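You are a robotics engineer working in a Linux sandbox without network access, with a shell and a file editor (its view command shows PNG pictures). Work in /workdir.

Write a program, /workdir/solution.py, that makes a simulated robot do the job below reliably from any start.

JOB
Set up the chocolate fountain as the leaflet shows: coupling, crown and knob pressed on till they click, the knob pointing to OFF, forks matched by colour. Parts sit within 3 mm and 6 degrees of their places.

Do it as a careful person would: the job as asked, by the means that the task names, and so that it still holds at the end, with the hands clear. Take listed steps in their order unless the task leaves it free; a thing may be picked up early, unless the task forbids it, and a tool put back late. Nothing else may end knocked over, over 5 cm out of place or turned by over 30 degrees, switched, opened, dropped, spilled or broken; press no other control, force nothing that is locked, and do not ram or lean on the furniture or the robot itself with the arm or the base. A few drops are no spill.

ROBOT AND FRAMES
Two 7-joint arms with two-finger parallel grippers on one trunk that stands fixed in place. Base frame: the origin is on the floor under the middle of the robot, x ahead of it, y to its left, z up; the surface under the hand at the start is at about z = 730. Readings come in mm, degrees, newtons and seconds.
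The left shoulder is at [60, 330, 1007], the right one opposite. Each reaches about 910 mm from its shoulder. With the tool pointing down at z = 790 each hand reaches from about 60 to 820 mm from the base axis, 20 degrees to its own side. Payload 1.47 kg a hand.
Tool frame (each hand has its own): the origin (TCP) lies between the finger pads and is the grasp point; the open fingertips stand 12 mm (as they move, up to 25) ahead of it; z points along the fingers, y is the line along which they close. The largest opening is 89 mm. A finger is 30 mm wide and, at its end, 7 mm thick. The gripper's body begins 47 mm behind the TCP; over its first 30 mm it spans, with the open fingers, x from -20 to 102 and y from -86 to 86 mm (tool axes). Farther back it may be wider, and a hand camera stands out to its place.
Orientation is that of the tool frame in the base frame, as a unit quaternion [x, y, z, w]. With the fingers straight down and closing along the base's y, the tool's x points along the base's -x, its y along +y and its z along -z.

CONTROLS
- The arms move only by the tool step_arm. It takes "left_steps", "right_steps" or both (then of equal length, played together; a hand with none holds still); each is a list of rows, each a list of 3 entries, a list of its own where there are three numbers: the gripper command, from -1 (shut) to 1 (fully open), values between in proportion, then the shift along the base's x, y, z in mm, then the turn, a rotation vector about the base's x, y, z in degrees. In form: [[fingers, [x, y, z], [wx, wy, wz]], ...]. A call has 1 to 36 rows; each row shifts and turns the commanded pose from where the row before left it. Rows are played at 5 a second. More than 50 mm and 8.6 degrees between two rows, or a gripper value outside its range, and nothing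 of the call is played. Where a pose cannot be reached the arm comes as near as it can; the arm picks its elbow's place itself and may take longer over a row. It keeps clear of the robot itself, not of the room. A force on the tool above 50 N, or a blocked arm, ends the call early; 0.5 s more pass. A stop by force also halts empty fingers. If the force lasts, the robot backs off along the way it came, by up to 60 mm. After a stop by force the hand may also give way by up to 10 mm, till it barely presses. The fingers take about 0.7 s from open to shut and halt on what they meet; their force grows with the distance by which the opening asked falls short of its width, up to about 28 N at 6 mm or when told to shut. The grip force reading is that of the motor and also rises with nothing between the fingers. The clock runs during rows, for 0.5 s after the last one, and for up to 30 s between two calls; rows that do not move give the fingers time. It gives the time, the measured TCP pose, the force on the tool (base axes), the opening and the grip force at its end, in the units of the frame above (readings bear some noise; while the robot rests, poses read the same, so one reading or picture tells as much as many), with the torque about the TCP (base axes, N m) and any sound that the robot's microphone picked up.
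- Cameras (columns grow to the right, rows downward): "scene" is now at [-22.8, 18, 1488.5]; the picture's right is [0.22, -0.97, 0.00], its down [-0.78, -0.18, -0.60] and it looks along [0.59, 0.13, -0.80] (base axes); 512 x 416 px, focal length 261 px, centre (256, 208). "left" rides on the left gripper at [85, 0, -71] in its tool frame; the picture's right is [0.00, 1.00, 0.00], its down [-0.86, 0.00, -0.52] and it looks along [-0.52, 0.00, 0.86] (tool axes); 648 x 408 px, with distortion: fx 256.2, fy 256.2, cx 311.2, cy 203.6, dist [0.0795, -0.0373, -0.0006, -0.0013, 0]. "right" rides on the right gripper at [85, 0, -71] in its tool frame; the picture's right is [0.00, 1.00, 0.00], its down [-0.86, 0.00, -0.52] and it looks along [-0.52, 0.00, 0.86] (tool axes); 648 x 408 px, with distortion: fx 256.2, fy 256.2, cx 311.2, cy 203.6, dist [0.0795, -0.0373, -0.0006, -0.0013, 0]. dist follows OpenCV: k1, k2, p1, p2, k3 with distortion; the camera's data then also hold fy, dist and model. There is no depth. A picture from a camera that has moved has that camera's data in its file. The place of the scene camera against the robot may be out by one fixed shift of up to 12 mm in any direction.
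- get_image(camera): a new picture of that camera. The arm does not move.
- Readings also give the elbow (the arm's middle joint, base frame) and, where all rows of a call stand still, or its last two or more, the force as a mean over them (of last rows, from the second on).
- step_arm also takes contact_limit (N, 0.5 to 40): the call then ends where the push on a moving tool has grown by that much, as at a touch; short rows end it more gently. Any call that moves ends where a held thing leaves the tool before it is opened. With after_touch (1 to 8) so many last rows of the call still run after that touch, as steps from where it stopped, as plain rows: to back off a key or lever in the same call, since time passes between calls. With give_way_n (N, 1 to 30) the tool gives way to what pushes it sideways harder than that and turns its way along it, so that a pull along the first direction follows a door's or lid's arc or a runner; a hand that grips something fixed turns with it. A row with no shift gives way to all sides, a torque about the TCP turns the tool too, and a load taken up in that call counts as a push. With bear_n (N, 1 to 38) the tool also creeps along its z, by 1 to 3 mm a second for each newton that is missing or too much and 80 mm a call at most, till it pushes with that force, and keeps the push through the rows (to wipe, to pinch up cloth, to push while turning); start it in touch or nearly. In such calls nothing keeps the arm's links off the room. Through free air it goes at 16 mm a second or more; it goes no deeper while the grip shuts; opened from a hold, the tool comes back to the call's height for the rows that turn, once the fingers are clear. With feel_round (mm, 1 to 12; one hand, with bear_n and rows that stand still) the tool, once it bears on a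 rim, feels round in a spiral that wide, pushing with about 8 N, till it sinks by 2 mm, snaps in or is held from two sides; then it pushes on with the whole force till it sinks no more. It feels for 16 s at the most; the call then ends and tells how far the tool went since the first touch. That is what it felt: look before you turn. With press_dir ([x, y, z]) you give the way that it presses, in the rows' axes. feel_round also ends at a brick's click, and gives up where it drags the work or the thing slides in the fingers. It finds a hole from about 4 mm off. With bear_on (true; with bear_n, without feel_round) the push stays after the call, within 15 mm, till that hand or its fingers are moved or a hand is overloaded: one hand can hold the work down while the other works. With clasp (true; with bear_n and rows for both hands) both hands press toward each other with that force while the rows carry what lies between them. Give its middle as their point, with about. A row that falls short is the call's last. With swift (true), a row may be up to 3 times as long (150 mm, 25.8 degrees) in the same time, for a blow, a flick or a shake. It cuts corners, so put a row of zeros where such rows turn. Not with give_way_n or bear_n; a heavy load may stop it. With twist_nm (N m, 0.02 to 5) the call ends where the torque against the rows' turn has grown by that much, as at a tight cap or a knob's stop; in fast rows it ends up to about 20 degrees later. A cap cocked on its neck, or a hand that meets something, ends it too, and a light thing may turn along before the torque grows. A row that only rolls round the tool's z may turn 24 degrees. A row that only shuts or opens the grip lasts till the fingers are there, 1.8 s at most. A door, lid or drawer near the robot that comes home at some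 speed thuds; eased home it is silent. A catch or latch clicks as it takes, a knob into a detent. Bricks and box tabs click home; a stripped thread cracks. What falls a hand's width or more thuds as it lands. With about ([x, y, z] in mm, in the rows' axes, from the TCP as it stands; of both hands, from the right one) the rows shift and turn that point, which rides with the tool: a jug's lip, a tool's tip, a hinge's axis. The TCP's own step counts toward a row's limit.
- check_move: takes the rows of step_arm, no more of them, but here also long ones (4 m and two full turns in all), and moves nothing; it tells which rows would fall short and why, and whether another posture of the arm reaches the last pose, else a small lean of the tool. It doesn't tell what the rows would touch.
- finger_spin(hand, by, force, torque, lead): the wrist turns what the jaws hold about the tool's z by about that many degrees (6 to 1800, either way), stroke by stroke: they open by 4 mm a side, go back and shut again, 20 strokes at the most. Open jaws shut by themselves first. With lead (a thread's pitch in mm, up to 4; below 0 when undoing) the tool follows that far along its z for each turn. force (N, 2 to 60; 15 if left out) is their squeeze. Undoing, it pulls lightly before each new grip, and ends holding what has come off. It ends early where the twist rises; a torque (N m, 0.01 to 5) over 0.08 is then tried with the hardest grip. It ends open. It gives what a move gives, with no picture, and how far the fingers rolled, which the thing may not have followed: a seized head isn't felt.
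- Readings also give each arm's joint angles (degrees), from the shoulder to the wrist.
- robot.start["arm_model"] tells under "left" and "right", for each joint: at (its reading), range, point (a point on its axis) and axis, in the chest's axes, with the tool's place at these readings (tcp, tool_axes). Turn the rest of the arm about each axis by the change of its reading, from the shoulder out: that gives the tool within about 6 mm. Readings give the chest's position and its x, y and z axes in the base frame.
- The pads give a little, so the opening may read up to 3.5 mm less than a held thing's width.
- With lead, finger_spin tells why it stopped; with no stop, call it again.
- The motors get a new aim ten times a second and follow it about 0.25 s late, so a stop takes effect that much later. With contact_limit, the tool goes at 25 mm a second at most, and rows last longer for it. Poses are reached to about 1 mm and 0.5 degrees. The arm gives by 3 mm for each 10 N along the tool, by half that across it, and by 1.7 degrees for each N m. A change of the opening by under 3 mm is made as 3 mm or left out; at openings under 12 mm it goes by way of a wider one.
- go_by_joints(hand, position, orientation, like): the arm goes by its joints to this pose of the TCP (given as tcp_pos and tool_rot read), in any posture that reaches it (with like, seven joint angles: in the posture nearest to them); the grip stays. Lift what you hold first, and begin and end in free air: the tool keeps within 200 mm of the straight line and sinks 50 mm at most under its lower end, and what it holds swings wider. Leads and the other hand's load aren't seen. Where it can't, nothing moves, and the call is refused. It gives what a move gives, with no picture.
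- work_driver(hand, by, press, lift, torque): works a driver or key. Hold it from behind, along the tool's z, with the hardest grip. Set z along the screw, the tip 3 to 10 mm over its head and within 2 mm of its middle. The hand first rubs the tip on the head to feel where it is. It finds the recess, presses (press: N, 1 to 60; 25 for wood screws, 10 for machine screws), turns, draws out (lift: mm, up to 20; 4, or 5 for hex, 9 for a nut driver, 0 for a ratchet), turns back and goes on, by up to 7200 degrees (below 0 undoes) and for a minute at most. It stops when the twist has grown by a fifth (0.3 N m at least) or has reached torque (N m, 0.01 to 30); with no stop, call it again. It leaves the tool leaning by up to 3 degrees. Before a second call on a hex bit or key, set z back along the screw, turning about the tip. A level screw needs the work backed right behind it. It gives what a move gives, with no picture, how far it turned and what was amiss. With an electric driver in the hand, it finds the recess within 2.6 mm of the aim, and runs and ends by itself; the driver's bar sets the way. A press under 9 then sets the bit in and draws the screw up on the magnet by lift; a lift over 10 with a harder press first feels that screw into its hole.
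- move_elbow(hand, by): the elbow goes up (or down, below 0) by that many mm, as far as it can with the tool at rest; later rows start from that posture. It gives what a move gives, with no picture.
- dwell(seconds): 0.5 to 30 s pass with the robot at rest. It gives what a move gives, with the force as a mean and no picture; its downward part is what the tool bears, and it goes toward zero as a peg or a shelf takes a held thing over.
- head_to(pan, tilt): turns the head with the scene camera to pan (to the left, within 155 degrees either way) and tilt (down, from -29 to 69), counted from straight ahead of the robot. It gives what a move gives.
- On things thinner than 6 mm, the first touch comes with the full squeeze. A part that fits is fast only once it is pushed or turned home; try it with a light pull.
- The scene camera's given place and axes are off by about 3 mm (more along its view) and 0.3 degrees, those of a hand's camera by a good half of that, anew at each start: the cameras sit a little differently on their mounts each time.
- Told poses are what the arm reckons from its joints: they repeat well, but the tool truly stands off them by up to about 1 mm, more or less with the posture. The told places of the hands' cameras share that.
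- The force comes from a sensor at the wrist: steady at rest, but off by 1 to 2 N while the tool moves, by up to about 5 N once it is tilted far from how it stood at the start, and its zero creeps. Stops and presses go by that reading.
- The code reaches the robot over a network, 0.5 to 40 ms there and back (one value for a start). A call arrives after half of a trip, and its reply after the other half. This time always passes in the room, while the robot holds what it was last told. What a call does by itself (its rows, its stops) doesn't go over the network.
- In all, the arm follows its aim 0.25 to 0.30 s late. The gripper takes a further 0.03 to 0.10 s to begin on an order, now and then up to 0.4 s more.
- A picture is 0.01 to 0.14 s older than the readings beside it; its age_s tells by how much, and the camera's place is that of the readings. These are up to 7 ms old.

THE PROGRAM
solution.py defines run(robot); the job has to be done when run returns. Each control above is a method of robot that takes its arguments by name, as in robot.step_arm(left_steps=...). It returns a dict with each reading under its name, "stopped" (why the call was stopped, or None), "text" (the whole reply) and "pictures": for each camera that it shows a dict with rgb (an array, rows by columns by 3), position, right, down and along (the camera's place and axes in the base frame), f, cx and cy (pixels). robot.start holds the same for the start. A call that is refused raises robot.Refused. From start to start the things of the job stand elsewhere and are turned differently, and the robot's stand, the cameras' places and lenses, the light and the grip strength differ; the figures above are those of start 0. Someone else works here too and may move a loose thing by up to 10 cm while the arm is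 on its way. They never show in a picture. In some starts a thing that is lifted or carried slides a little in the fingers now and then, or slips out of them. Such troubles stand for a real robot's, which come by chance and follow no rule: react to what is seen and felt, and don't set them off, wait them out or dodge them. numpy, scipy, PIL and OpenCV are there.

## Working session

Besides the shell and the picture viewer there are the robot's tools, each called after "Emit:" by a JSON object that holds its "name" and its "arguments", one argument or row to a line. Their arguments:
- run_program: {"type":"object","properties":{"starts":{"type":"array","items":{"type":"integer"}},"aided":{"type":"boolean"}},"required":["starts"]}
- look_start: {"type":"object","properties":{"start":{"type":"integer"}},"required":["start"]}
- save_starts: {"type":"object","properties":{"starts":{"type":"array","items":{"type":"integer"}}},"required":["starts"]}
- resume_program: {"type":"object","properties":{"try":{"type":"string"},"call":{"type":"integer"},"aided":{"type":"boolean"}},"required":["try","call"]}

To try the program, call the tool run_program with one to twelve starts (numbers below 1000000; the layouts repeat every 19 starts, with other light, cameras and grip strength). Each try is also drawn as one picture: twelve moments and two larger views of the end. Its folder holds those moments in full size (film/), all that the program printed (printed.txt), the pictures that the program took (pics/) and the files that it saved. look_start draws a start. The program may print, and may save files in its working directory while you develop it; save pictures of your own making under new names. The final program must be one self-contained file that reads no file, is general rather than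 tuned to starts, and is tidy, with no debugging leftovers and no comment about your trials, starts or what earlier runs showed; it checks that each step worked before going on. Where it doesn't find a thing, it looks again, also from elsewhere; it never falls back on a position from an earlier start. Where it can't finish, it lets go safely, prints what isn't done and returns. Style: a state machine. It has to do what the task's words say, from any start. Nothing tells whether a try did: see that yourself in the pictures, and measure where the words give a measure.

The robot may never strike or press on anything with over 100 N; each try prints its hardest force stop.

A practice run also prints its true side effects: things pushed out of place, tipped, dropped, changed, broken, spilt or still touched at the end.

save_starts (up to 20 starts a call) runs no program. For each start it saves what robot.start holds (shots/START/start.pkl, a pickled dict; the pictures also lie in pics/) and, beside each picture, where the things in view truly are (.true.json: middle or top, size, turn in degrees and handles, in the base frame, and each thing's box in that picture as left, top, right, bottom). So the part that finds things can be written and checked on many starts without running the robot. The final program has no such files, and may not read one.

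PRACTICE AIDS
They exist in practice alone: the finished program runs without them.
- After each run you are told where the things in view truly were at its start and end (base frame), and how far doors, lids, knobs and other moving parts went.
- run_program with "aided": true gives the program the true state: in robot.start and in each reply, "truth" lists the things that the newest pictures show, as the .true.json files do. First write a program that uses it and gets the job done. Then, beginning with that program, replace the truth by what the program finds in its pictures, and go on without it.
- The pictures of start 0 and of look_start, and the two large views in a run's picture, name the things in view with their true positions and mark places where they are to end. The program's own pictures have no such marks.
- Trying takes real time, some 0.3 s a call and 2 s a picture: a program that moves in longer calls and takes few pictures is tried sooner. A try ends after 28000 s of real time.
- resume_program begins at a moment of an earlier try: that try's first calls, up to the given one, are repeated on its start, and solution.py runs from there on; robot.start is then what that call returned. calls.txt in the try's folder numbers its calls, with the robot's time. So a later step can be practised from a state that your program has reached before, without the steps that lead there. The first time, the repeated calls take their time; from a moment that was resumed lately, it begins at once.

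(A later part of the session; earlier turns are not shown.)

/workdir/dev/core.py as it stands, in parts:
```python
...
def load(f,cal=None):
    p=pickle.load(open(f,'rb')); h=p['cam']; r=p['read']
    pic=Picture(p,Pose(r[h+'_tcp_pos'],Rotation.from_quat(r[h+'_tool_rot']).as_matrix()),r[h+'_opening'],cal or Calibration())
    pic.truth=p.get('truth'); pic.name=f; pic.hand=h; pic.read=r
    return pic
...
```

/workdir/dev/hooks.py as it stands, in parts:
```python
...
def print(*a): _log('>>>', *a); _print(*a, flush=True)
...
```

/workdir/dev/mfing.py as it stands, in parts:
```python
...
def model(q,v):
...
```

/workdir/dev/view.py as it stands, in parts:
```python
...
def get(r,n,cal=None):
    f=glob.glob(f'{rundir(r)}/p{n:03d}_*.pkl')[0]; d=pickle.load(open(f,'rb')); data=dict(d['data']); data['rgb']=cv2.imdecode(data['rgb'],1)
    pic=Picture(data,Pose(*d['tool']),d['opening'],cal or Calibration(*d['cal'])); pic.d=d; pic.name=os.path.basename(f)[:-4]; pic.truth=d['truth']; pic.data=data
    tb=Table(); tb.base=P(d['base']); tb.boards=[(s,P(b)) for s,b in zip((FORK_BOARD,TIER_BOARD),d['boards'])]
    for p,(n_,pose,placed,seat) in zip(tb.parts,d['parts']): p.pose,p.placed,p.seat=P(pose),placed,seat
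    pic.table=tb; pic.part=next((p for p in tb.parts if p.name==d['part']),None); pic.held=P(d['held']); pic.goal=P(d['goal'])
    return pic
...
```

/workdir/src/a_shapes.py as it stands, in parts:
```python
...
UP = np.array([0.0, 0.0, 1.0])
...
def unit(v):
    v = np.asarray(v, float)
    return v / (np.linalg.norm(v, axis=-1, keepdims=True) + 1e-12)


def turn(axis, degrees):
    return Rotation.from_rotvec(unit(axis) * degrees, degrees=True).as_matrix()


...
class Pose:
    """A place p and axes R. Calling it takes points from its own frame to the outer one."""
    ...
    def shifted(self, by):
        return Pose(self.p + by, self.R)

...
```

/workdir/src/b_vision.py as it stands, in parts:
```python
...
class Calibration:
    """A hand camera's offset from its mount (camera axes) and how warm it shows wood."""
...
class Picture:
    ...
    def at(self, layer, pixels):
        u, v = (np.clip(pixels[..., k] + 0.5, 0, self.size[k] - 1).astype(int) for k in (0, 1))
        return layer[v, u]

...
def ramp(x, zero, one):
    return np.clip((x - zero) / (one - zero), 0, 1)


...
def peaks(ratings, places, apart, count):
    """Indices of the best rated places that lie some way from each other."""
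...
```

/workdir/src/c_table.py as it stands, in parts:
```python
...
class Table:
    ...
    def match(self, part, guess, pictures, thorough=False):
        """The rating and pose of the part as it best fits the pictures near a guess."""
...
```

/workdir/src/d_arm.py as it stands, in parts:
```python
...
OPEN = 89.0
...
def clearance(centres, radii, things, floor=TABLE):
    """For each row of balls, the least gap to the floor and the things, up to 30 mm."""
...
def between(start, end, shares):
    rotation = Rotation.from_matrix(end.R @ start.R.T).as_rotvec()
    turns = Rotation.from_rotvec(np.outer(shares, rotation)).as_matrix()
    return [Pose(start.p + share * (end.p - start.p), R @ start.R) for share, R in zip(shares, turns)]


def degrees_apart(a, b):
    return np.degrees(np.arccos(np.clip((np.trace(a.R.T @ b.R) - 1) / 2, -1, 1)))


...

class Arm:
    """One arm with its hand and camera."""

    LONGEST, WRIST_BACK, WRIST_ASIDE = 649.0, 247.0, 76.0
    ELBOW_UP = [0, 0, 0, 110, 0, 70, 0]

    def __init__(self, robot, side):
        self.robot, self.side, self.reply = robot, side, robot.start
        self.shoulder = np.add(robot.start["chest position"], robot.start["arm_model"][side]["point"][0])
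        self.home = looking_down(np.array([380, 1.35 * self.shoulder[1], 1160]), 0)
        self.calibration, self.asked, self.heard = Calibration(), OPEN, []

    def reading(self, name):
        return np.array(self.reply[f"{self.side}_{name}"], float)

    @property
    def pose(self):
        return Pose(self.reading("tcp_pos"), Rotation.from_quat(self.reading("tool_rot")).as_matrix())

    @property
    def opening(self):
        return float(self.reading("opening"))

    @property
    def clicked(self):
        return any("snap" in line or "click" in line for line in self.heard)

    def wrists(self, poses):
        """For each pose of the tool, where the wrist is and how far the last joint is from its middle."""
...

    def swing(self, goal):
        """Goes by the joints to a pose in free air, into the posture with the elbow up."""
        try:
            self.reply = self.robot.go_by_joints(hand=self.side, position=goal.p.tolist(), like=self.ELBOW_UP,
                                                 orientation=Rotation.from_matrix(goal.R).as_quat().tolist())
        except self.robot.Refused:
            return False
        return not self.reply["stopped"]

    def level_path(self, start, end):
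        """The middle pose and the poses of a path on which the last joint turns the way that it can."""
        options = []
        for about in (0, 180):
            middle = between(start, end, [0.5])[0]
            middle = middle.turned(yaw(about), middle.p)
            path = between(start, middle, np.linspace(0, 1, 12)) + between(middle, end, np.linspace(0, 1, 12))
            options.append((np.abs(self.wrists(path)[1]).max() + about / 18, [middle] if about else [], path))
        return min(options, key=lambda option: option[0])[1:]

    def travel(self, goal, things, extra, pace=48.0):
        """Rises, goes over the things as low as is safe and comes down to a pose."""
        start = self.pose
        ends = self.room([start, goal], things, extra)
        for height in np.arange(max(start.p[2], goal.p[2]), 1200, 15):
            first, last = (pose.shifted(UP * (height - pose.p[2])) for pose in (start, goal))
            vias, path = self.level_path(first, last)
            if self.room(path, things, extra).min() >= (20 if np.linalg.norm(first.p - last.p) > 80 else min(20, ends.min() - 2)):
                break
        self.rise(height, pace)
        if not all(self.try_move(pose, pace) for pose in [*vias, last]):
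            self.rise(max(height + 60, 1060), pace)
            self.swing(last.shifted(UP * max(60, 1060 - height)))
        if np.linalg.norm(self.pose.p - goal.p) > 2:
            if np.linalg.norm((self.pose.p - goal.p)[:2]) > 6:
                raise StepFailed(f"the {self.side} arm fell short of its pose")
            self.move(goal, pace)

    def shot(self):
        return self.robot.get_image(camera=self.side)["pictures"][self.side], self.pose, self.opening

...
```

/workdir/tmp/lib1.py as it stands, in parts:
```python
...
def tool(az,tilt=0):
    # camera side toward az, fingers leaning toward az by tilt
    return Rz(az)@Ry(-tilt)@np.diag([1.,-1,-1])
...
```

```bash
cd /workdir/dev; cat > kin.py <<'E'
from core import *
import re
S=pickle.load(open('../shots/2/start.pkl','rb'))
class Kin:
    def __init__(s,side):
        m=S['arm_model'][side]; s.at=np.array(m['at']); s.pt=np.array(m['point'])+[0,0,1007]; s.ax=unit(m['axis']); s.tool=Pose(np.add(m['tcp'],[0,0,1007]),np.array(m['tool_axes']).T); s.range=np.array(m['range'])
    def fk(s,q):
        T=Pose(); pts=[];axs=[]
        for k in range(7):
            pts.append(T(s.pt[k])); axs.append(T.R@s.ax[k]); R=turn(s.ax[k],q[k]-s.at[k]); T=T@Pose(s.pt[k]-R@s.pt[k],R)
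        T=T@s.tool; pts=np.array(pts); axs=np.array(axs)
        return T,np.vstack([np.cross(axs,T.p-pts).T/1000,axs.T]),pts
K={'l':Kin('left'),'r':Kin('right')}
def moves(f):
    last={}; out=[]
    for l in open(f):
        m=re.match(r'\s*#(\d+) \S+ (\w+) (\w) .*p\[(.*?)\].* j(\[.*?\])(.*)',l)
        if not m: continue
        q=np.array(eval(m[5]),float); h=m[3]
        if h in last and m[2]=='step' and 'reach' not in m[6]: out.append((f,int(m[1]),h,last[h],q,np.array(m[4].split(),float)))
        last[h]=q
    return out
if __name__=='__main__':
    M=sum((moves(f) for f in glob.glob('../runs/012*/moves.txt')),[])
    print(len(M), np.percentile([np.linalg.norm(K[h].fk(b)[0].p-p) for _,_,h,a,b,p in M],[50,90,100]))
    def sim(h,a,b,w):
        k=K[h]; A,B=k.fk(a)[0],k.fk(b)[0]; q=a.copy()
        for P in between(A,B,np.r_[np.linspace(0,1,20)[1:],1]):
            T,J,_=k.fk(q); e=np.r_[(P.p-T.p)/1000,Rotation.from_matrix(P.R@T.R.T).as_rotvec()]
            q=q+np.degrees(w*np.linalg.pinv(J*w)@e if 0 else (w*(np.linalg.pinv(J*w)@e)))
        return q
    big=[m for m in M if np.abs(m[3]-m[4]).max()>25][::3]
    for f,n,h,a,b,p in big[:45]:
        q=sim(h,a,b,np.ones(7)); print(f[8:20],n,h,a.astype(int).tolist(),b.astype(int).tolist(),(q-b).round().astype(int).tolist())
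E
OMP_NUM_THREADS=1 timeout 550 python3 -u kin.py
```

```text
922 [ 4.87  8.57 15.4 ]
012_start14/ 9 l [-37, -59, -17, 160, 10, 56, -53] [-23, -26, -7, 144, 21, 36, -45] [1, 0, -1, 0, 0, 0, 0]
012_start14/ 15 l [-3, -1, 14, 122, -11, 29, 19] [3, -36, 14, 152, 0, 33, 16] [1, 0, -1, 0, -1, 0, 1]
012_start14/ 20 r [-34, -59, 1, 156, 20, 58, -40] [-26, -94, 14, 170, 26, 75, -24] [0, 0, 0, 0, 0, 0, 0]
012_start14/ 26 r [-54, -4, 54, 124, 7, 28, -5] [-23, 20, 60, 104, -47, 46, 58] [1, 0, -1, 0, 1, 0, 0]
012_start14/ 32 r [11, -55, 45, 150, 16, 53, 41] [-3, -64, -21, 157, -12, 56, -13] [1, 0, -1, 0, -1, 0, 1]
012_start14/ 36 r [148, -10, -115, 161, 19, -17, -26] [175, -16, -116, 153, 65, -26, -51] [15, 7, -17, 3, -13, 6, 15]
012_start6/m 9 l [-37, -59, -17, 160, 10, 57, -52] [-23, -26, -8, 144, 21, 36, -44] [0, 0, 0, 0, 0, 0, 0]
012_start6/m 15 l [-2, -1, 13, 122, -11, 29, 20] [3, -36, 14, 152, -1, 33, 17] [2, 0, -2, 0, -2, 0, 1]
012_start6/m 20 r [-31, -59, -1, 156, 18, 57, -38] [-24, -93, 13, 170, 24, 73, -22] [0, 0, 0, 0, 0, 0, 0]
012_start6/m 26 r [-48, -4, 48, 124, 6, 27, -4] [-20, 18, 56, 104, -45, 45, 57] [-1, 0, 1, 0, 0, 0, 0]
012_start6/m 32 r [12, -54, 44, 150, 15, 53, 42] [-1, -65, -22, 156, -14, 56, -12] [0, 0, 0, 0, 0, 0, 0]
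012_start6/m 38 l [35, 34, 18, 110, -34, 7, 20] [20, 61, 53, 76, -30, 55, -59] [0, 1, 1, 0, -1, 0, 1]
012_start6/m 61 l [-2, 11, 17, 144, -52, -7, 36] [42, 24, 12, 123, -51, 4, 47] [-1, 0, 1, 0, -1, 0, 1]
012_start6/m 88 r [26, -46, 5, 152, 0, 43, 7] [2, -66, -24, 156, -17, 57, -10] [0, 0, 0, 0, 0, 0, 0]
012_start7/m 13 l [-17, 4, -4, 115, 20, 33, -35] [-2, -1, 13, 122, -11, 28, 20] [-1, 0, 1, 0, 0, 0, 0]
012_start7/m 19 l [17, -81, 17, 168, 5, 63, 23] [1, -65, -23, 156, -16, 56, -10] [1, 0, 0, 0, -1, 0, 1]
012_start7/m 24 r [-30, -43, 28, 153, 33, 39, -25] [-47, -4, 47, 124, 5, 28, -4] [-3, 0, 3, 0, 1, 0, 0]
012_start7/m 30 r [-14, -26, 50, 136, 2, 36, 37] [13, -54, 44, 150, 14, 53, 42] [0, 0, 0, 0, 1, 0, -1]
012_start7/m 34 l [36, 11, 27, 102, -12, 37, 12] [51, 31, 6, 114, -36, 6, 34] [-1, 0, 1, 0, -1, 0, 1]
012_start7/m 63 l [66, 22, -7, 130, -31, -3, 33] [38, 23, 11, 130, -31, -3, 20] [0, 0, 0, 0, 1, 0, 0]
012_start7/m 76 l [33, 11, 20, 91, -6, 71, 41] [7, -68, -27, 156, -22, 58, -5] [-1, 0, 0, 0, 1, 0, -1]
012_start7/m 81 r [32, -27, -11, 162, 5, 14, -17] [30, -27, 17, 162, 3, 13, 11] [0, 0, 0, 0, 0, 0, 0]
012_start4/m 8 l [-37, -59, -17, 160, 10, 56, -53] [-22, -26, -8, 144, 20, 36, -44] [-1, 0, 1, 0, 0, 0, 0]
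012_start4/m 14 l [-1, -1, 12, 122, -11, 29, 19] [2, -36, 14, 152, 0, 33, 17] [3, 0, -3, 0, -3, 0, 2]
012_start4/m 19 r [-31, -59, -1, 156, 18, 57, -38] [-24, -93, 12, 170, 24, 74, -22] [0, 0, 0, 0, 0, 0, 0]
012_start4/m 25 r [-50, -4, 49, 124, 6, 28, -4] [-21, 18, 56, 104, -45, 45, 58] [-1, 0, 1, 0, -1, 0, 0]
012_start4/m 31 r [12, -54, 44, 150, 15, 53, 42] [-1, -65, -22, 157, -14, 56, -12] [0, 0, 0, 0, 0, 0, 0]
012_start3/m 12 l [-17, 4, -4, 115, 20, 33, -35] [-2, -1, 13, 122, -11, 29, 20] [-1, 0, 1, 0, 0, 0, 0]
012_start3/m 18 l [17, -81, 16, 168, 5, 63, 23] [1, -65, -24, 156, -16, 57, -10] [1, 0, -1, 0, -1, 0, 1]
012_start3/m 23 r [-30, -43, 29, 153, 34, 39, -25] [-48, -4, 48, 124, 6, 28, -4] [-2, 0, 2, 0, 0, 0, 0]
012_start3/m 29 r [-13, -25, 50, 136, 1, 36, 38] [12, -54, 44, 150, 14, 53, 42] [0, 0, 0, 0, 0, 0, 0]
012_start3/m 33 l [36, 7, 33, 107, -11, 36, 12] [57, 30, 6, 118, -47, 3, 44] [0, 0, 0, 0, 0, 0, 0]
012_start3/m 57 l [30, 17, 5, 124, -33, 35, 88] [-2, 12, 17, 143, -52, -7, 36] [1, 0, 0, 0, 3, 0, -2]
012_start12/ 8 l [-37, -58, -17, 160, 10, 56, -53] [-22, -26, -8, 144, 20, 36, -44] [-1, 0, 1, 0, 0, 0, 0]
012_start12/ 14 l [-1, -1, 12, 122, -11, 29, 20] [3, -36, 14, 152, 0, 33, 16] [3, 0, -3, 0, -3, 0, 2]
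012_start12/ 19 r [-31, -59, -1, 156, 18, 57, -38] [-24, -93, 13, 170, 24, 74, -22] [0, 0, 0, 0, 0, 0, 0]
012_start12/ 25 r [-50, -4, 50, 124, 6, 28, -4] [-21, 18, 57, 104, -45, 46, 58] [-1, 0, 1, 0, -1, 0, 0]
012_start12/ 31 r [12, -54, 44, 150, 14, 53, 43] [-1, -65, -22, 157, -14, 56, -12] [1, 0, 0, 0, -1, 0, 1]
012_start12/ 37 l [35, 16, -2, 134, -86, -10, 70] [52, 19, 10, 128, -82, 39, 120] [6, 0, -7, 0, 1, -2, 0]
012_start12/ 58 l [-42, 4, 50, 157, -17, -11, 5] [-53, -5, 102, 159, -6, -10, 14] [0, 0, -2, 0, -7, 0, 6]
012_start12/ 71 l [-102, -65, 115, 69, -141, -85, 113] [-113, -55, 125, 151, -8, -80, 44] [485, 826, -226, -244, 608, -82, -1038]
012_start12/ 100 l [-150, -42, 105, 127, -89, -46, 93] [-158, -64, 104, 84, -113, -70, 152] [0, 0, 0, 0, 1, 0, 0]
012_start5/m 11 l [-23, -26, -7, 144, 21, 36, -44] [-18, 4, -3, 115, 21, 33, -36] [-1, 0, 1, 0, 0, 0, 0]
012_start5/m 17 l [3, -35, 14, 152, -1, 33, 17] [17, -81, 17, 168, 5, 63, 23] [0, 0, 0, 0, 0, 0, 0]
012_start5/m 22 r [-24, -93, 12, 170, 24, 74, -22] [-30, -43, 28, 153, 34, 39, -25] [0, 0, 0, 0, 0, 0, 0]
```

```bash
cd /workdir; cut -c1-250 runs/012_start5/log.txt | sed -E 's/ j\[[^]]*\]//; s/\{.contact_limit.: ([0-9.]+)\}/c\1/; s/stopped in row [0-9]+ \((left|right) hand\): //' | grep -v "match\|^PICK\|^SEAT\|^CARRY\| c6 " | sed -n '/FIND basin/,/FIND large/p'
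```

```text
FIND basin [#96 p24 177s real 488s]
   [605.9 320.6 759.5] t0.0 err[-0.1 -0.4  0.5] tt0 plan left c2.2 lean10 az-15>-16 short0.0
   [606.3 320.7 759.9] t0.0 err[ 0.3 -0.3  0.9] tt0 open 58.1 held [-8.4  0.  11.1] [ 10.3  -0.1 -56.4]
   aim held [-6.8  0.  11.9] [  6.9  -0.1 -56.9] [570.5  81.4 856.7] t3.5 err[ 1.5 -1.6  3.7] tt1 base[667.2  52.6 729.6] -1.2 err[-0.3 -1. ]
   aim held [-6.9 -0.  12. ] [  6.1   0.  -57. ] [667.4  52.7 849.4] t1.0 err[ 1.4 -1.3  3.4] tt2 base[667.3  52.9 730.1] -1.1 err[-0.2 -0.6]
   #117 207s step l c5.0 p[673.2  51.  826.7] F[ 1.1 -0.4 -2.1] o58.1 ['TOUCH']
   left 4.5
>>> basin: it caught on the way down
   aim held [-6.9 -0.1 12.3] [  3.9   0.  -57.2] [568.6  80.8 857.3] t2.3 err[ 1.6 -1.2  2.3] tt0 base[667.3  52.7 729.4] -1.2 err[-0.1 -0.8]
   aim held [-6.9 -0.1 12.4] [  3.5   0.  -57.2] [667.8  52.3 848.6] t0.2 err[ 1.8 -0.7  2.6] tt3 base[666.8  52.7 729.6] -0.8 err[-0.7 -1. ]
   #128 221s step l c5.0 p[673.6  50.8 836.8] F[ 3.3 -1.3 -3.1] o58.1 ['TOUCH']
   left 14.8
>>> basin: it caught on the way down
   aim held [-7.4 -0.1 12.6] [  3.6   0.  -57.2] [567.3  80.4 856.8] t0.2 err[ 1.3 -1.6  2.8] tt3 base[667.2  52.3 729.8] -1.2 err[-0.3 -1.2]
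   aim held [-7.5  0.  12.9] [  4.1   0.  -57.2] [667.2  51.9 848.5] t0.4 err[ 1.2 -1.1  2.5] tt2 base[666.6  52.2 729.7] -0.8 err[-0.9 -1.5]
   #138 235s step l c5.0 p[674.   50.4 826. ] F[ 3.1 -1.  -1.9] o58.1 ['TOUCH']
   left 3.4
CHECK basin [#140 p33 238s real 596s]
   goal [667.2  52.5 809.7] t0.1 err[ 0.2 -0.5  0.7] tt0 clicked False [([790.0, 829.0], 85.0)]
FIND auger [#143 p34 241s real 600s]
   [ 650.2 -340.3  796. ] t0.1 err[ 0.2 -0.3 -0. ] tt0 plan right c0.3 lean30 az15>14 short0.0
   [ 650.  -340.   796.2] t0.1 err[ 0.  -0.   0.2] tt0 open 21.8 held [-10.9   0.   24.4] [ 28.8   0.3 -49.5]
   aim held [-11.   -0.1  24.4] [ 28.4   0.2 -49.8] [632.9  43.5 894.2] t0.3 err[-0.1 -0.5  0.2] tt0 base[668.   53.6 730.3] -0.9 err[ 0.5 -0. ]
   aim held [-10.9  -0.1  24.4] [ 28.3   0.1 -49.8] [668.2  53.7 886.5] t0.3 err[ 0.2 -0.3  0.5] tt1 base[668.4  53.2 730.1] -0.9 err[ 0.9 -0.4]
   #167 278s step r c5.0 p[666.5  52.2 887.2] F[0.9 1.3 0.4] o21.8 ['TOUCH']
   left 0.4
CHECK auger [#169 p39 280s real 659s]
   goal [668.3  53.5 860.2] t0.2 err[-0.7  0.5  0.2] tt1 clicked False [([804.0, 916.0], -91.0)]
FIND tower [#172 p40 284s real 664s]
   [ 720.1 -333.   802.3] t0.0 err[0.1 0.  0.3] tt0 plan right c0.6 lean30 az15>14 short0.0
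   [ 720.2 -333.3  802.4] t0.1 err[ 0.2 -0.3  0.4] tt0 open 37.1 held [-19.9   0.   38.5] [ 28.6  -0.2 -49.7]
   aim held [-20.1  -0.   38.5] [ 28.5  -0.1 -49.7] [619.7  41.1 998.7] t0.2 err[ 0.7  0.1 -0.3] tt0 base[668.3  53.9 730.4] -0.9 err[0.8 0.2]
   aim held [-20.4  -0.2  38.4] [ 28.3  -0.1 -49.8] [667.7  53.6 991.2] t0.4 err[ 0.7 -0.4  3.2] tt0 base[668.4  54.  730.3] -0.9 err[1.  0.4]
   #193 320s step r c5.0 p[668.5  53.7 956. ] F[ 0.5  0.9 -1.5] o37.1 
   #194 327s step r c5.0 p[668.4  53.6 904.6] F[ 1.   0.6 -0.6] o37.1 ['TOUCH']
   left 3.8
>>> tower: it caught on the way down
   aim held [-20.4  -0.2  38.4] [ 28.5  -0.1 -49.7] [620.9  41.7 999.2] t0.1 err[ 0.9 -0.3  3.2] tt0 base[668.2  54.1 730.4] -0.8 err[0.7 0.4]
   aim held [-20.7  -0.3  38.3] [ 28.5   0.  -49.7] [668.8  53.9 992.2] t0.5 err[ 0.8 -0.1  4.2] tt0 base[667.8  54.  730.7] -0.9 err[0.4 0.4]
   #205 348s step r c5.0 p[666.8  52.9 955.3] F[ 0.5  1.  -1.5] o37.1 
   #206 354s step r c5.0 p[667.5  53.7 904.7] F[ 0.7  1.3 -0.6] o37.1 ['TOUCH']
   left 3.4
CHECK tower [#208 p47 356s real 812s]
   goal [668.6  53.8 857.4] t0.2 err[ 0.6 -0.2  0.4] tt0 clicked False [([795.0, 920.0], 92.0)]
FIND large tier [#211 p48 359s real 815s]
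```

```bash
cd /workdir; f(){ cut -c1-250 runs/012_start$1/log.txt | sed -E 's/ j\[[^]]*\]//; s/\{.contact_limit.: ([0-9.]+)\}/c\1/; s/stopped in row [0-9]+ \((left|right) hand\): //' | grep -v "match\|^PICK\|^SEAT\|^CARRY\| c6 "; }; f 8 | sed -n '/FIND large/,/FIND middle/p;/FIND marsh/,/FIND green/p'; grep -A8 "FIND marsh" runs/012_start5/log.txt | cut -c1-260 | head -20
```

```text
FIND large tier [#179 p44 301s real 713s]
   [ 585.4 -140.4  753.3] t0.0 err[ 0.4 -0.4  0.3] tt0 plan left c4.5 lean52 az-30>-36 short0.0
   [ 585.1 -140.   753.6] t0.1 err[ 0.1 -0.   0.6] tt0 open 51.8 held [-18.8  -0.   23.9] [ 45.2  -0.1 -35.2]
   aim held [-18.6  -0.1  24. ] [ 45.   -0.2 -35.4] [485.4 166.  953.6] t0.5 err[0.4 0.  0.6] tt0 base[552.2 115.7 731.1] -6.2 err[-0.1 -0.8]
   aim held [-18.5  -0.1  23.9] [ 45.   -0.2 -35.4] [552.  116.1 945.4] t0.3 err[-0.   0.1  0.4] tt0 base[552.1 115.7 731.1] -6.2 err[-0.3 -0.9]
   #204 348s step l c5.0 p[546.9 119.8 897.8] F[0.9 0.3 6. ] o51.8 
   #205 349s step l c5.0 p[546.7 120.3 897.6] F[1.5 0.6 1.6] o51.5 ['TOUCH']
   left 27.7
>>> large tier: it caught on the way down
   aim held [-19.   -0.1  23.4] [ 47.2  -0.2 -32.5] [484.  165.4 953.6] t3.9 err[0.  0.4 0.6] tt5 base[552.1 115.8 731.3] -6.2 err[-0.2 -0.8]
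   aim held [-19.1  -0.1  23.2] [ 47.4  -0.3 -32.2] [552.3 116.3 945.8] t0.4 err[ 0.3 -0.7  0.8] tt1 base[551.6 115.5 731. ] -5.9 err[-0.7 -1.1]
   #215 368s step l c5.0 p[544.8 120.5 895.4] F[2.  1.1 1.9] o51.5 
   #216 372s step l c5.0 p[544.6 120.4 869.5] F[1.8 1.1 2.4] o51.5 ['TOUCH']
   left 0.2
CHECK large tier [#218 p51 375s real 850s]
   goal [552.9 115.9 840.7] t0.2 err[ 0.9 -0.1  0.7] tt0 clicked False [([827.0, 853.0], -95.0)]
FIND middle tier [#221 p52 378s real 856s]
FIND marshmallows [#330 p76 544s real 1193s]
   [325.2 288.7 753.4] t14.5 err[ 1.2 -0.3 -3.6] tt15 plan right c1.1 lean30 az57>43 short0.0
   [325.2 288.7 753. ] t14.6 err[ 1.2 -0.3 -4. ] tt15 open 54.7 held [-11.6   0.   21.8] [ 28.8   0.1 -49.5]
   aim held [-11.2  -0.2  22. ] [ 28.6  -0.1 -49.6] [441.4 -24.4 790.8] t0.6 err[ 0.4  0.6 -3.2] tt1 base[551.6 116.8 729.6] -6.1 err[-0.8  0.2]
   aim held [-11.4  -0.2  21.8] [ 28.7  -0.1 -49.6] [478.   10.5 781.1] t0.4 err[-0.  -0.5 -3.9] tt1 base[550.9 116.4 729.5] -5.9 err[-1.4 -0.3]
   #354 580s step r c5.0 p[478.1   9.9 789.7] F[-0.6  0.  -0.3] o54.7 ['TOUCH']
   left 7.6
>>> marshmallows: it caught on the way down
   aim held [-11.4  -0.1  21.7] [ 28.8  -0.1 -49.5] [439.5 -26.3 788.5] t0.1 err[-0.5 -0.3 -3.5] tt0 base[551.4 116.3 729.4] -6.0 err[-0.9 -0.3]
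   aim held [-11.5  -0.1  21.7] [ 28.9  -0.2 -49.5] [479.2  10.5 779.6] t0.0 err[-0.8 -0.5 -3.4] tt0 base[550.9 116.6 729.7] -5.9 err[-1.5 -0.1]
   #362 590s step r c5.0 p[477.4   9.9 781.6] F[-0.4  0.   0.9] o54.7 ['TOUCH']
   left -0.6
CHECK marshmallows [#364 p83 592s real 1283s]
   goal [478.4  11.1 757.8] t0.2 err[ 0.4  0.1 -2.2] tt0 clicked False [([739.0, 782.0], -176.0)]
FIND green fork [#367 p84 594s real 1287s]
FIND marshmallows [#348 p78 568s real 1226s]
   match marshmallows 0.78
   [583.7 481.4 758.3] t0.0 err[-0.3 -0.6 -2.7] tt0 plan left c1.1 lean30 az0>-1 short0.0
PICK marshmallows [#352 p80 572s real 1233s]
   #357 579s step l {'contact_limit': 6} p[583.3 482.  784.1] F[-0.1 -0.5 -0.1] o66.6 j[-25, 32, -4, 110, -126, -19, 103] 
   [584.2 481.2 758.5] t0.2 err[ 0.2 -0.8 -2.5] tt0 open 54.7 held [-12.   -0.   22.7] [ 28.6   0.  -49.6]
CARRY marshmallows [#359 p81 582s real 1248s]
   #361 589s step l  p[553.3  -7.2 903.1] F[-0.5 -0.4 -0.9] o54.7 j[78, 86, -108, 81, -89, -79, 176] ['left hand out of reach, approached as far as the arm can: row 22 (row 22: joint 7 at its end (1 is at the shoulder); short by 10.0 mm and 0.0 degrees)']
   #362 590s step l  p[551.9  -8.7 914.9] F[-0.3 -0.9 -0.9] o54.7 j[79, 82, -106, 80, -93, -77, 176] ['left hand out of reach, approached as far as the arm can: row 2 (row 2: joint 7 at its end (1 is at the shoulder); short by 18.0 mm and 1.0 degrees)']
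```

```bash
cd /workdir; grep -A1 "CHECK.*fork" runs/012_start8/log.txt | grep goal; grep -A1 "CHECK.*fork" runs/009_start1/printed.txt | grep goal;  cd dev; python3 - <<'E'
from view import *
pic=get('12_8',108)
for t in pic.truth:
    if 'fork' in t['name']: print(t)
print(pic.table.base.p,[pic.table.base(p.seat) for p in pic.table.parts[-4:]])
E
python3 view.py 12_8 p 2 102 108; ls ../runs/012_start8 | grep -v pkl
```

```text
   goal [591.6  14.6 810.7] t0.2 err[ 0.6  0.6 -0.3] tt3 clicked False []
   goal [550.3 -14.8 811.3] t0.2 err[ 1.3 -0.8  1.3] tt0 clicked False []
   goal [612.9 206.5 811.8] t0.2 err[-0.1 -0.5  1.8] tt0 clicked False []
   goal [578.8 243.9 811.4] t0.2 err[ 2.8 -1.1  1.4] tt3 clicked False []
   goal [589.7  24.2 810.9] t0.2 err[ 2.7  1.2 -0.1] tt2 clicked False []
   goal [556.  -13.6 811. ] t0.2 err[-1.   1.4 -0. ] tt3 clicked False []
   goal [568.8 215.5 811.5] t0.2 err[2.8 1.5 1.5] tt4 clicked False []
   goal [527.  244.4 811.1] t0.3 err[-1.   0.4  1.1] tt0 clicked False []
{'name': 'fondue fork', 'centre': [576.0, 245.0, 810.0], 'size': [12.0, 12.0, 121.0], 'yaw': -97.0, 'tilt': 3, 'foot_top_z': [750.0, 871.0]}
{'name': 'fondue fork', 'centre': [613.0, 207.0, 810.0], 'size': [12.0, 12.0, 121.0], 'yaw': -96.0, 'tilt': 0, 'foot_top_z': [750.0, 871.0]}
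{'name': 'fondue fork', 'centre': [591.0, 14.0, 811.0], 'size': [12.0, 12.0, 121.0], 'yaw': -92.0, 'tilt': 3, 'foot_top_z': [750.0, 871.0]}
{'name': 'fondue fork', 'centre': [549.0, -14.0, 810.0], 'size': [12.0, 12.0, 121.0], 'yaw': -96.0, 'tilt': 0, 'foot_top_z': [750.0, 871.0]}
[552.73 116.26 731.46] [array([592.17,  15.52, 751.76]), array([550.75, -14.21, 751.88]), array([612.74, 206.42, 751.13]), array([578.6 , 244.29, 751.03])]
calls.txt
film
film.png
log.txt
moves.txt
pics
printed.txt
solution.py
```

View /workdir/runs/012_start8/film.png

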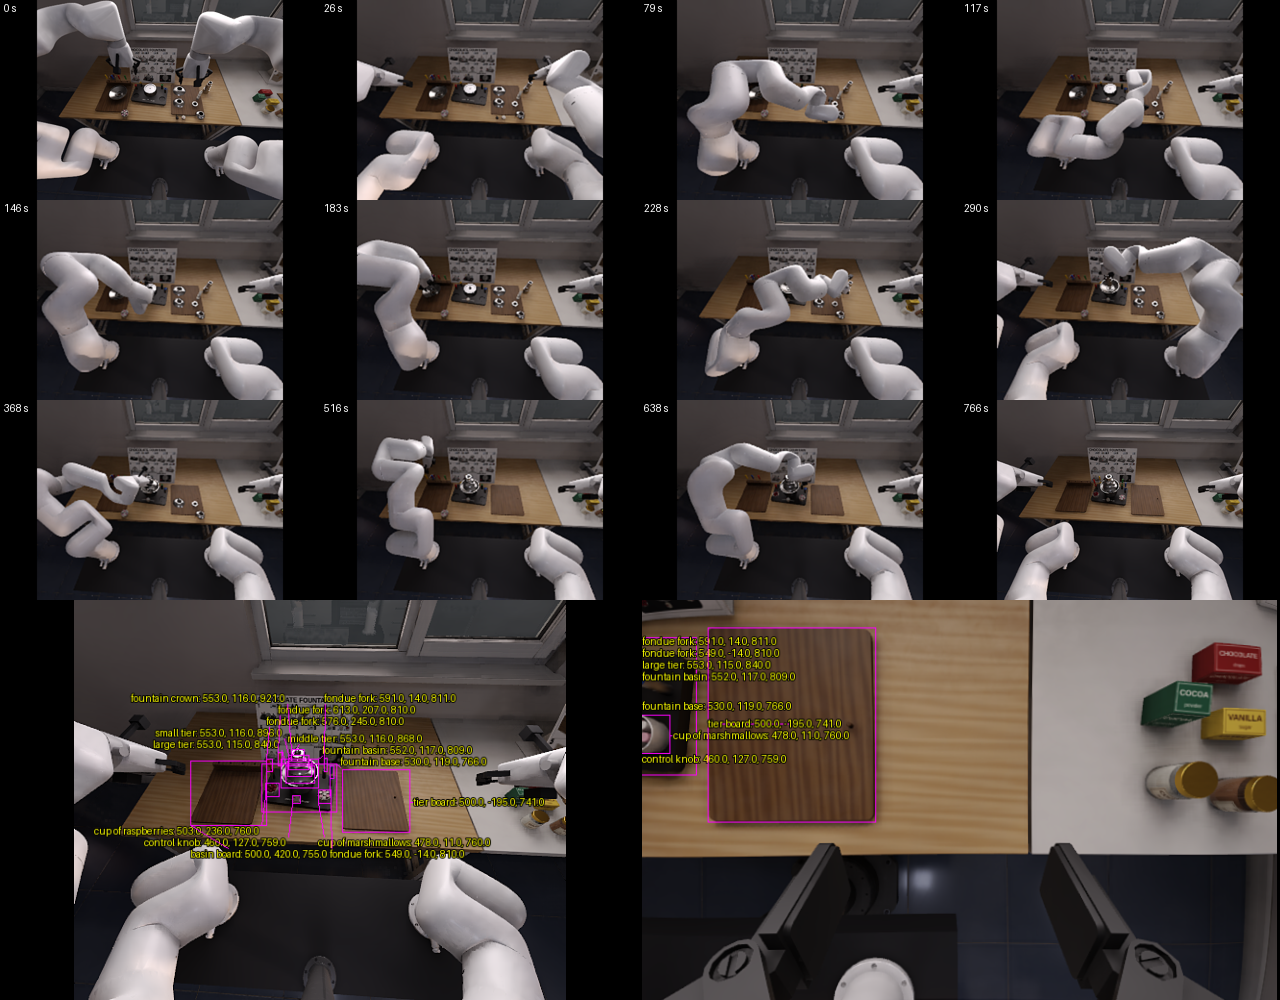

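```bash
cd /workdir; cp -r src tmp/src_v1; python3 - <<'E'
s=open('src/d_arm.py').read()
head=s[:s.index('class Arm:')]
head=head.replace('''def degrees_apart(a, b):''','''def steps_along(waypoints):
    """Poses at most 25 mm and 6 degrees apart on the straight ways between waypoints."""
    poses = [waypoints[0]]
    for start, end in zip(waypoints, waypoints[1:]):
        count = int(max(np.linalg.norm(end.p - start.p) / 25, degrees_apart(start, end) / 6)) + 1
        poses += between(start, end, np.arange(1, count + 1) / count)
    return poses


def degrees_apart(a, b):''')
new='''class Chain:
    """The joints of an arm, which follow the tool by the least change. Methods take a stack of postures."""

    def __init__(self, model, chest, tool):
        self.at, self.limits, self.tool = np.array(model["at"]), np.array(model["range"]), tool
        self.points, self.axes = chest(model["point"]), unit(model["axis"]) @ chest.R.T

    def forward(self, postures):
        """The joints' points and axes, and the tool's place and axes."""
        spins = (postures - self.at)[..., None] * self.axes
        turns = Rotation.from_rotvec(spins.reshape(-1, 3), degrees=True).as_matrix().reshape(-1, 7, 3, 3)
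        R, shift, points, axes = np.tile(np.eye(3), (len(postures), 1, 1)), 0.0, [], []
        for k in range(7):
            points.append(R @ self.points[k] + shift)
            axes.append(R @ self.axes[k])
            R = R @ turns[:, k]
            shift = points[k] - R @ self.points[k]
        return np.stack(points, 1), np.stack(axes, 1), R @ self.tool.p + shift, R @ self.tool.R

    def change(self, postures, pose):
        """The least change of the joints that takes the tool toward a pose."""
        points, axes, p, R = self.forward(postures)
        gain = np.concatenate([np.cross(axes, p[:, None] - points) / 1000, axes], -1)
        miss = np.hstack([(pose.p - p) / 1000, Rotation.from_matrix(pose.R @ R.transpose(0, 2, 1)).as_rotvec()])
        pull = np.linalg.solve(gain.transpose(0, 2, 1) @ gain + 2e-5 * np.eye(6), miss[..., None])
        return np.clip(np.degrees(gain @ pull)[..., 0], -40, 40)

    def postures_at(self, pose):
        """A spread of the postures that put the tool at a pose."""
        postures = np.random.default_rng(0).uniform(*(0.8 * self.limits.T), (400, 7))
        for _ in range(40):
            change = self.change(postures, pose)
            postures = (postures + change + 170) % 360 - 170
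        margins = np.abs(postures[..., None] - self.limits).min((1, 2))
        margins *= (np.abs(change).max(1) < 0.1) & (np.clip(postures, *self.limits.T) == postures).all(1)
        return postures[peaks(margins, postures, 18, 60)]

    def effort(self, postures, waypoints, things):
        """For each posture, a cost of following the waypoints from it; infinite where that can't be done."""
        track = [postures]
        for pose in steps_along(waypoints):
            track.append(track[-1] + self.change(track[-1], pose))
        track = np.array(track)
        speed = np.abs(np.diff(track, axis=0)).max((0, 2))
        margin = np.minimum(track - self.limits[:, 0], self.limits[:, 1] - track).min((0, 2))
        joints = self.forward(track.reshape(-1, 7))[0]
        elbow, wrist = joints[:, 3], joints[:, 5]
        forearm = elbow[:, None] + np.linspace(0, 1, 5)[:, None] * (wrist - elbow)[:, None]
        room = clearance(forearm, np.full(forearm.shape[:2], 60.0), things).reshape(len(track), -1).min(0)
        height = (elbow[:, 2] - self.points[0, 2]).reshape(len(track), -1).min(0)
        inward = np.hypot(elbow[:, 0], elbow[:, 1]).reshape(len(track), -1).min(0)
        cost = (4 * ramp(margin, 30, 4) ** 2 + 4 * ramp(speed, 12, 35) + 4 * ramp(room, 30, 5)
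                + 2 * ramp(height, 120, -60) + 4 * ramp(inward, 240, 140))
        return np.where((margin > 4) & (speed < 35) & (room > 5), cost, np.inf)


'''
body=s[s.index('class Arm:'):]
body=body.replace('''    ELBOW_UP = [0, 0, 0, 110, 0, 70, 0]
''','''    SWING_HEIGHT = 1050.0
''')
body=body.replace('''        self.shoulder = np.add(robot.start["chest position"], robot.start["arm_model"][side]["point"][0])
''','''        chest = Pose(robot.start["chest position"], np.array(robot.start["chest axes"]).T)
        self.chain = Chain(robot.start["arm_model"][side], chest, self.pose)
        self.shoulder = self.chain.points[0]
''')
body=body.replace('''        self.calibration, self.asked, self.heard = Calibration(), OPEN, []
''','''        self.home_postures = self.chain.postures_at(self.home)
        self.calibration, self.asked, self.heard = Calibration(), OPEN, []
''')
body=body.replace('''    @property
    def opening(self):''','''    @property
    def posture(self):
        return self.reading("joint angles")

    @property
    def opening(self):''')
a=body.index('    def swing(self, goal):'); b=body.index('    def level_path')
body=body[:a]+'''    def swing_home(self, posture):
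        """Goes home by the joints, through free air and into this posture; tells whether it did."""
        try:
            self.reply = self.robot.go_by_joints(hand=self.side, position=self.home.p.tolist(), like=posture.tolist(),
                                                 orientation=Rotation.from_matrix(self.home.R).as_quat().tolist())
        except self.robot.Refused:
            return False
        return not self.reply["stopped"]

'''+body[b:]
a=body.index('    def travel(self'); b=body.index('    def shot(self)')
body=body[:a]+'''    def route(self, start, goal, things, extra):
        """Waypoints that rise, pass over the things as low as is safe and come down to a pose."""
        ends = self.room([start, goal], things, extra)
        for height in max(start.p[2], goal.p[2]) + np.arange(0, 300, 15):
            first, last = (pose.shifted(UP * (height - pose.p[2])) for pose in (start, goal))
            vias, path = self.level_path(first, last)
            if self.room(path, things, extra).min() >= (20 if np.linalg.norm(first.p - last.p) > 80 else min(20, ends.min() - 2)):
                break
        return [start, first, *vias, last, goal]

'''+body[b:]
open('src/d_arm.py','w').write(head+new+body)
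E
cd dev; cat > t1.py <<'E'
from view import *
class R0:
    def __init__(s,k): s.start=pickle.load(open(f'../shots/{k}/start.pkl','rb'))
rb=R0(2); t=time.time(); arms=[Arm(rb,'left'),Arm(rb,'right')]; print(time.time()-t)
a=arms[0]; P=a.home_postures; P=P[np.lexsort((P[:,0],P[:,5]>0,P[:,1]>0))]
print(len(P)); e=a.chain.effort(P,[a.home,a.home],[])
for q,c in zip(P,e): print(q.round().astype(int).tolist(),round(c,1),a.chain.forward(q[None])[0][0,3].round())
E
OMP_NUM_THREADS=1 timeout 550 python3 -u t1.py
```

```text
0.16293954849243164
56
[-126, -55, 43, 138, -115, -93, 81] inf [ 218.  174. 1206.]
[-115, -47, 40, 137, -121, -84, 88] 2.0 [ 168.  175. 1237.]
[-102, -40, 35, 135, -127, -75, 95] 1.4 [ 123.  185. 1259.]
[-87, -34, 27, 134, -134, -68, 103] 0.9 [  78.  204. 1276.]
[-68, -30, 16, 132, -143, -61, 113] 0.3 [  37.  231. 1287.]
[-53, -28, 7, 131, -150, -58, 122] 0.1 [  11.  253. 1290.]
[-38, -27, -2, 130, -157, -55, 130] 0.9 [ -11.  278. 1291.]
[-25, -28, -10, 129, -165, -53, 139] 2.3 [ -27.  301. 1290.]
[12, -35, -28, 129, 171, -52, 168] 3.8 [ -61.  382. 1274.]
[34, -44, -35, 131, 151, -57, -170] 3.7 [ -65.  452. 1248.]
[47, -51, -37, 133, 140, -63, -157] 0.9 [ -56.  499. 1223.]
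[58, -59, -38, 134, 131, -70, -147] 0.2 [ -35.  542. 1194.]
[75, -72, -38, 137, 120, -85, -133] 2.4 [  21.  594. 1138.]
[-165, -109, 15, 145, 80, 163, -100] 5.0 [348. 269. 959.]
[-144, -102, 24, 147, 76, 143, -94] 3.0 [313. 174. 993.]
[-129, -95, 29, 148, 72, 128, -89] 1.5 [ 265.  115. 1029.]
[-107, -83, 31, 150, 65, 106, -81] 2.7 [ 170.   66. 1089.]
[-93, -75, 30, 151, 59, 93, -75] 4.0 [ 101.   61. 1127.]
[-76, -67, 24, 152, 51, 79, -67] 4.0 [  19.   82. 1165.]
[-63, -63, 19, 154, 43, 71, -60] 4.0 [ -33.  110. 1185.]
[-45, -60, 8, 155, 30, 62, -48] 2.1 [ -94.  164. 1200.]
[-32, -59, 0, 156, 19, 57, -39] 0.2 [-130.  211. 1203.]
[-20, -60, -9, 157, 7, 55, -29] 0.2 [-157.  260. 1198.]
[-7, -63, -18, 157, -8, 55, -17] 0.2 [-179.  319. 1185.]
[3, -66, -25, 156, -18, 57, -8] 0.2 [-187.  365. 1169.]
[13, -71, -30, 156, -29, 61, 1] 0.1 [-189.  413. 1147.]
[23, -76, -34, 154, -38, 67, 9] 0.2 [-182.  462. 1119.]
[34, -84, -37, 153, -48, 76, 18] 0.6 [-160.  517. 1080.]
[47, -93, -37, 151, -56, 88, 25] 1.4 [-118.  567. 1032.]
[60, -102, -35, 150, -62, 100, 32] 3.0 [-64. 600. 989.]
[71, -109, -30, 149, -67, 111, 36] 5.0 [ -8. 615. 955.]
[85, -115, -24, 148, -71, 123, 41] inf [ 57. 617. 926.]
[-139, 48, 144, 132, 145, -60, -162] 1.8 [ -61.  479. 1234.]
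[-124, 58, 142, 134, 132, -69, -148] 0.1 [ -38.  536. 1199.]
[-103, 73, 142, 137, 118, -87, -132] 2.9 [  30.  599. 1131.]
[58, 52, -138, 138, -117, -90, 83] 3.7 [ 202.  173. 1217.]
[82, 38, -147, 135, -129, -73, 97] 1.2 [ 108.  190. 1265.]
[102, 32, -158, 133, -138, -64, 108] 1.7 [  56.  217. 1282.]
[120, 28, -169, 131, -147, -59, 118] 3.4 [  22.  243. 1289.]
[154, 28, 171, 129, -164, -53, 138] 3.9 [ -25.  297. 1290.]
[-169, 70, 150, 156, -27, 60, 0] 3.3 [-189.  406. 1150.]
[-154, 79, 144, 154, -42, 70, 12] 0.7 [-176.  482. 1106.]
[-139, 89, 142, 152, -52, 81, 22] 0.8 [-141.  544. 1056.]
[-126, 98, 144, 151, -60, 94, 29] 2.0 [ -89.  588. 1007.]
[-111, 108, 149, 149, -66, 109, 36] 4.2 [-17. 614. 960.]
[-98, 114, 154, 148, -70, 120, 40] 5.9 [ 41. 618. 933.]
[10, 110, -167, 145, 80, 167, -102] 4.8 [351. 291. 955.]
[25, 106, -160, 146, 78, 153, -97] 3.6 [335. 221. 973.]
[42, 99, -154, 147, 75, 137, -92] 2.1 [ 296.  148. 1007.]
[68, 85, -149, 149, 67, 111, -83] 2.0 [ 194.   73. 1075.]
[83, 77, -150, 150, 61, 97, -77] 4.2 [ 120.   60. 1117.]
[95, 71, -153, 152, 55, 86, -71] 4.3 [  60.   68. 1147.]
[114, 64, -160, 153, 45, 73, -62] 5.3 [ -21.  102. 1181.]
[131, 60, -169, 155, 33, 63, -51] 6.2 [ -83.  152. 1198.]
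[157, 60, 174, 157, 10, 55, -32] inf [-150.  245. 1200.]
[167, 61, 166, 157, -1, 55, -22] 3.0 [-170.  292. 1192.]
```

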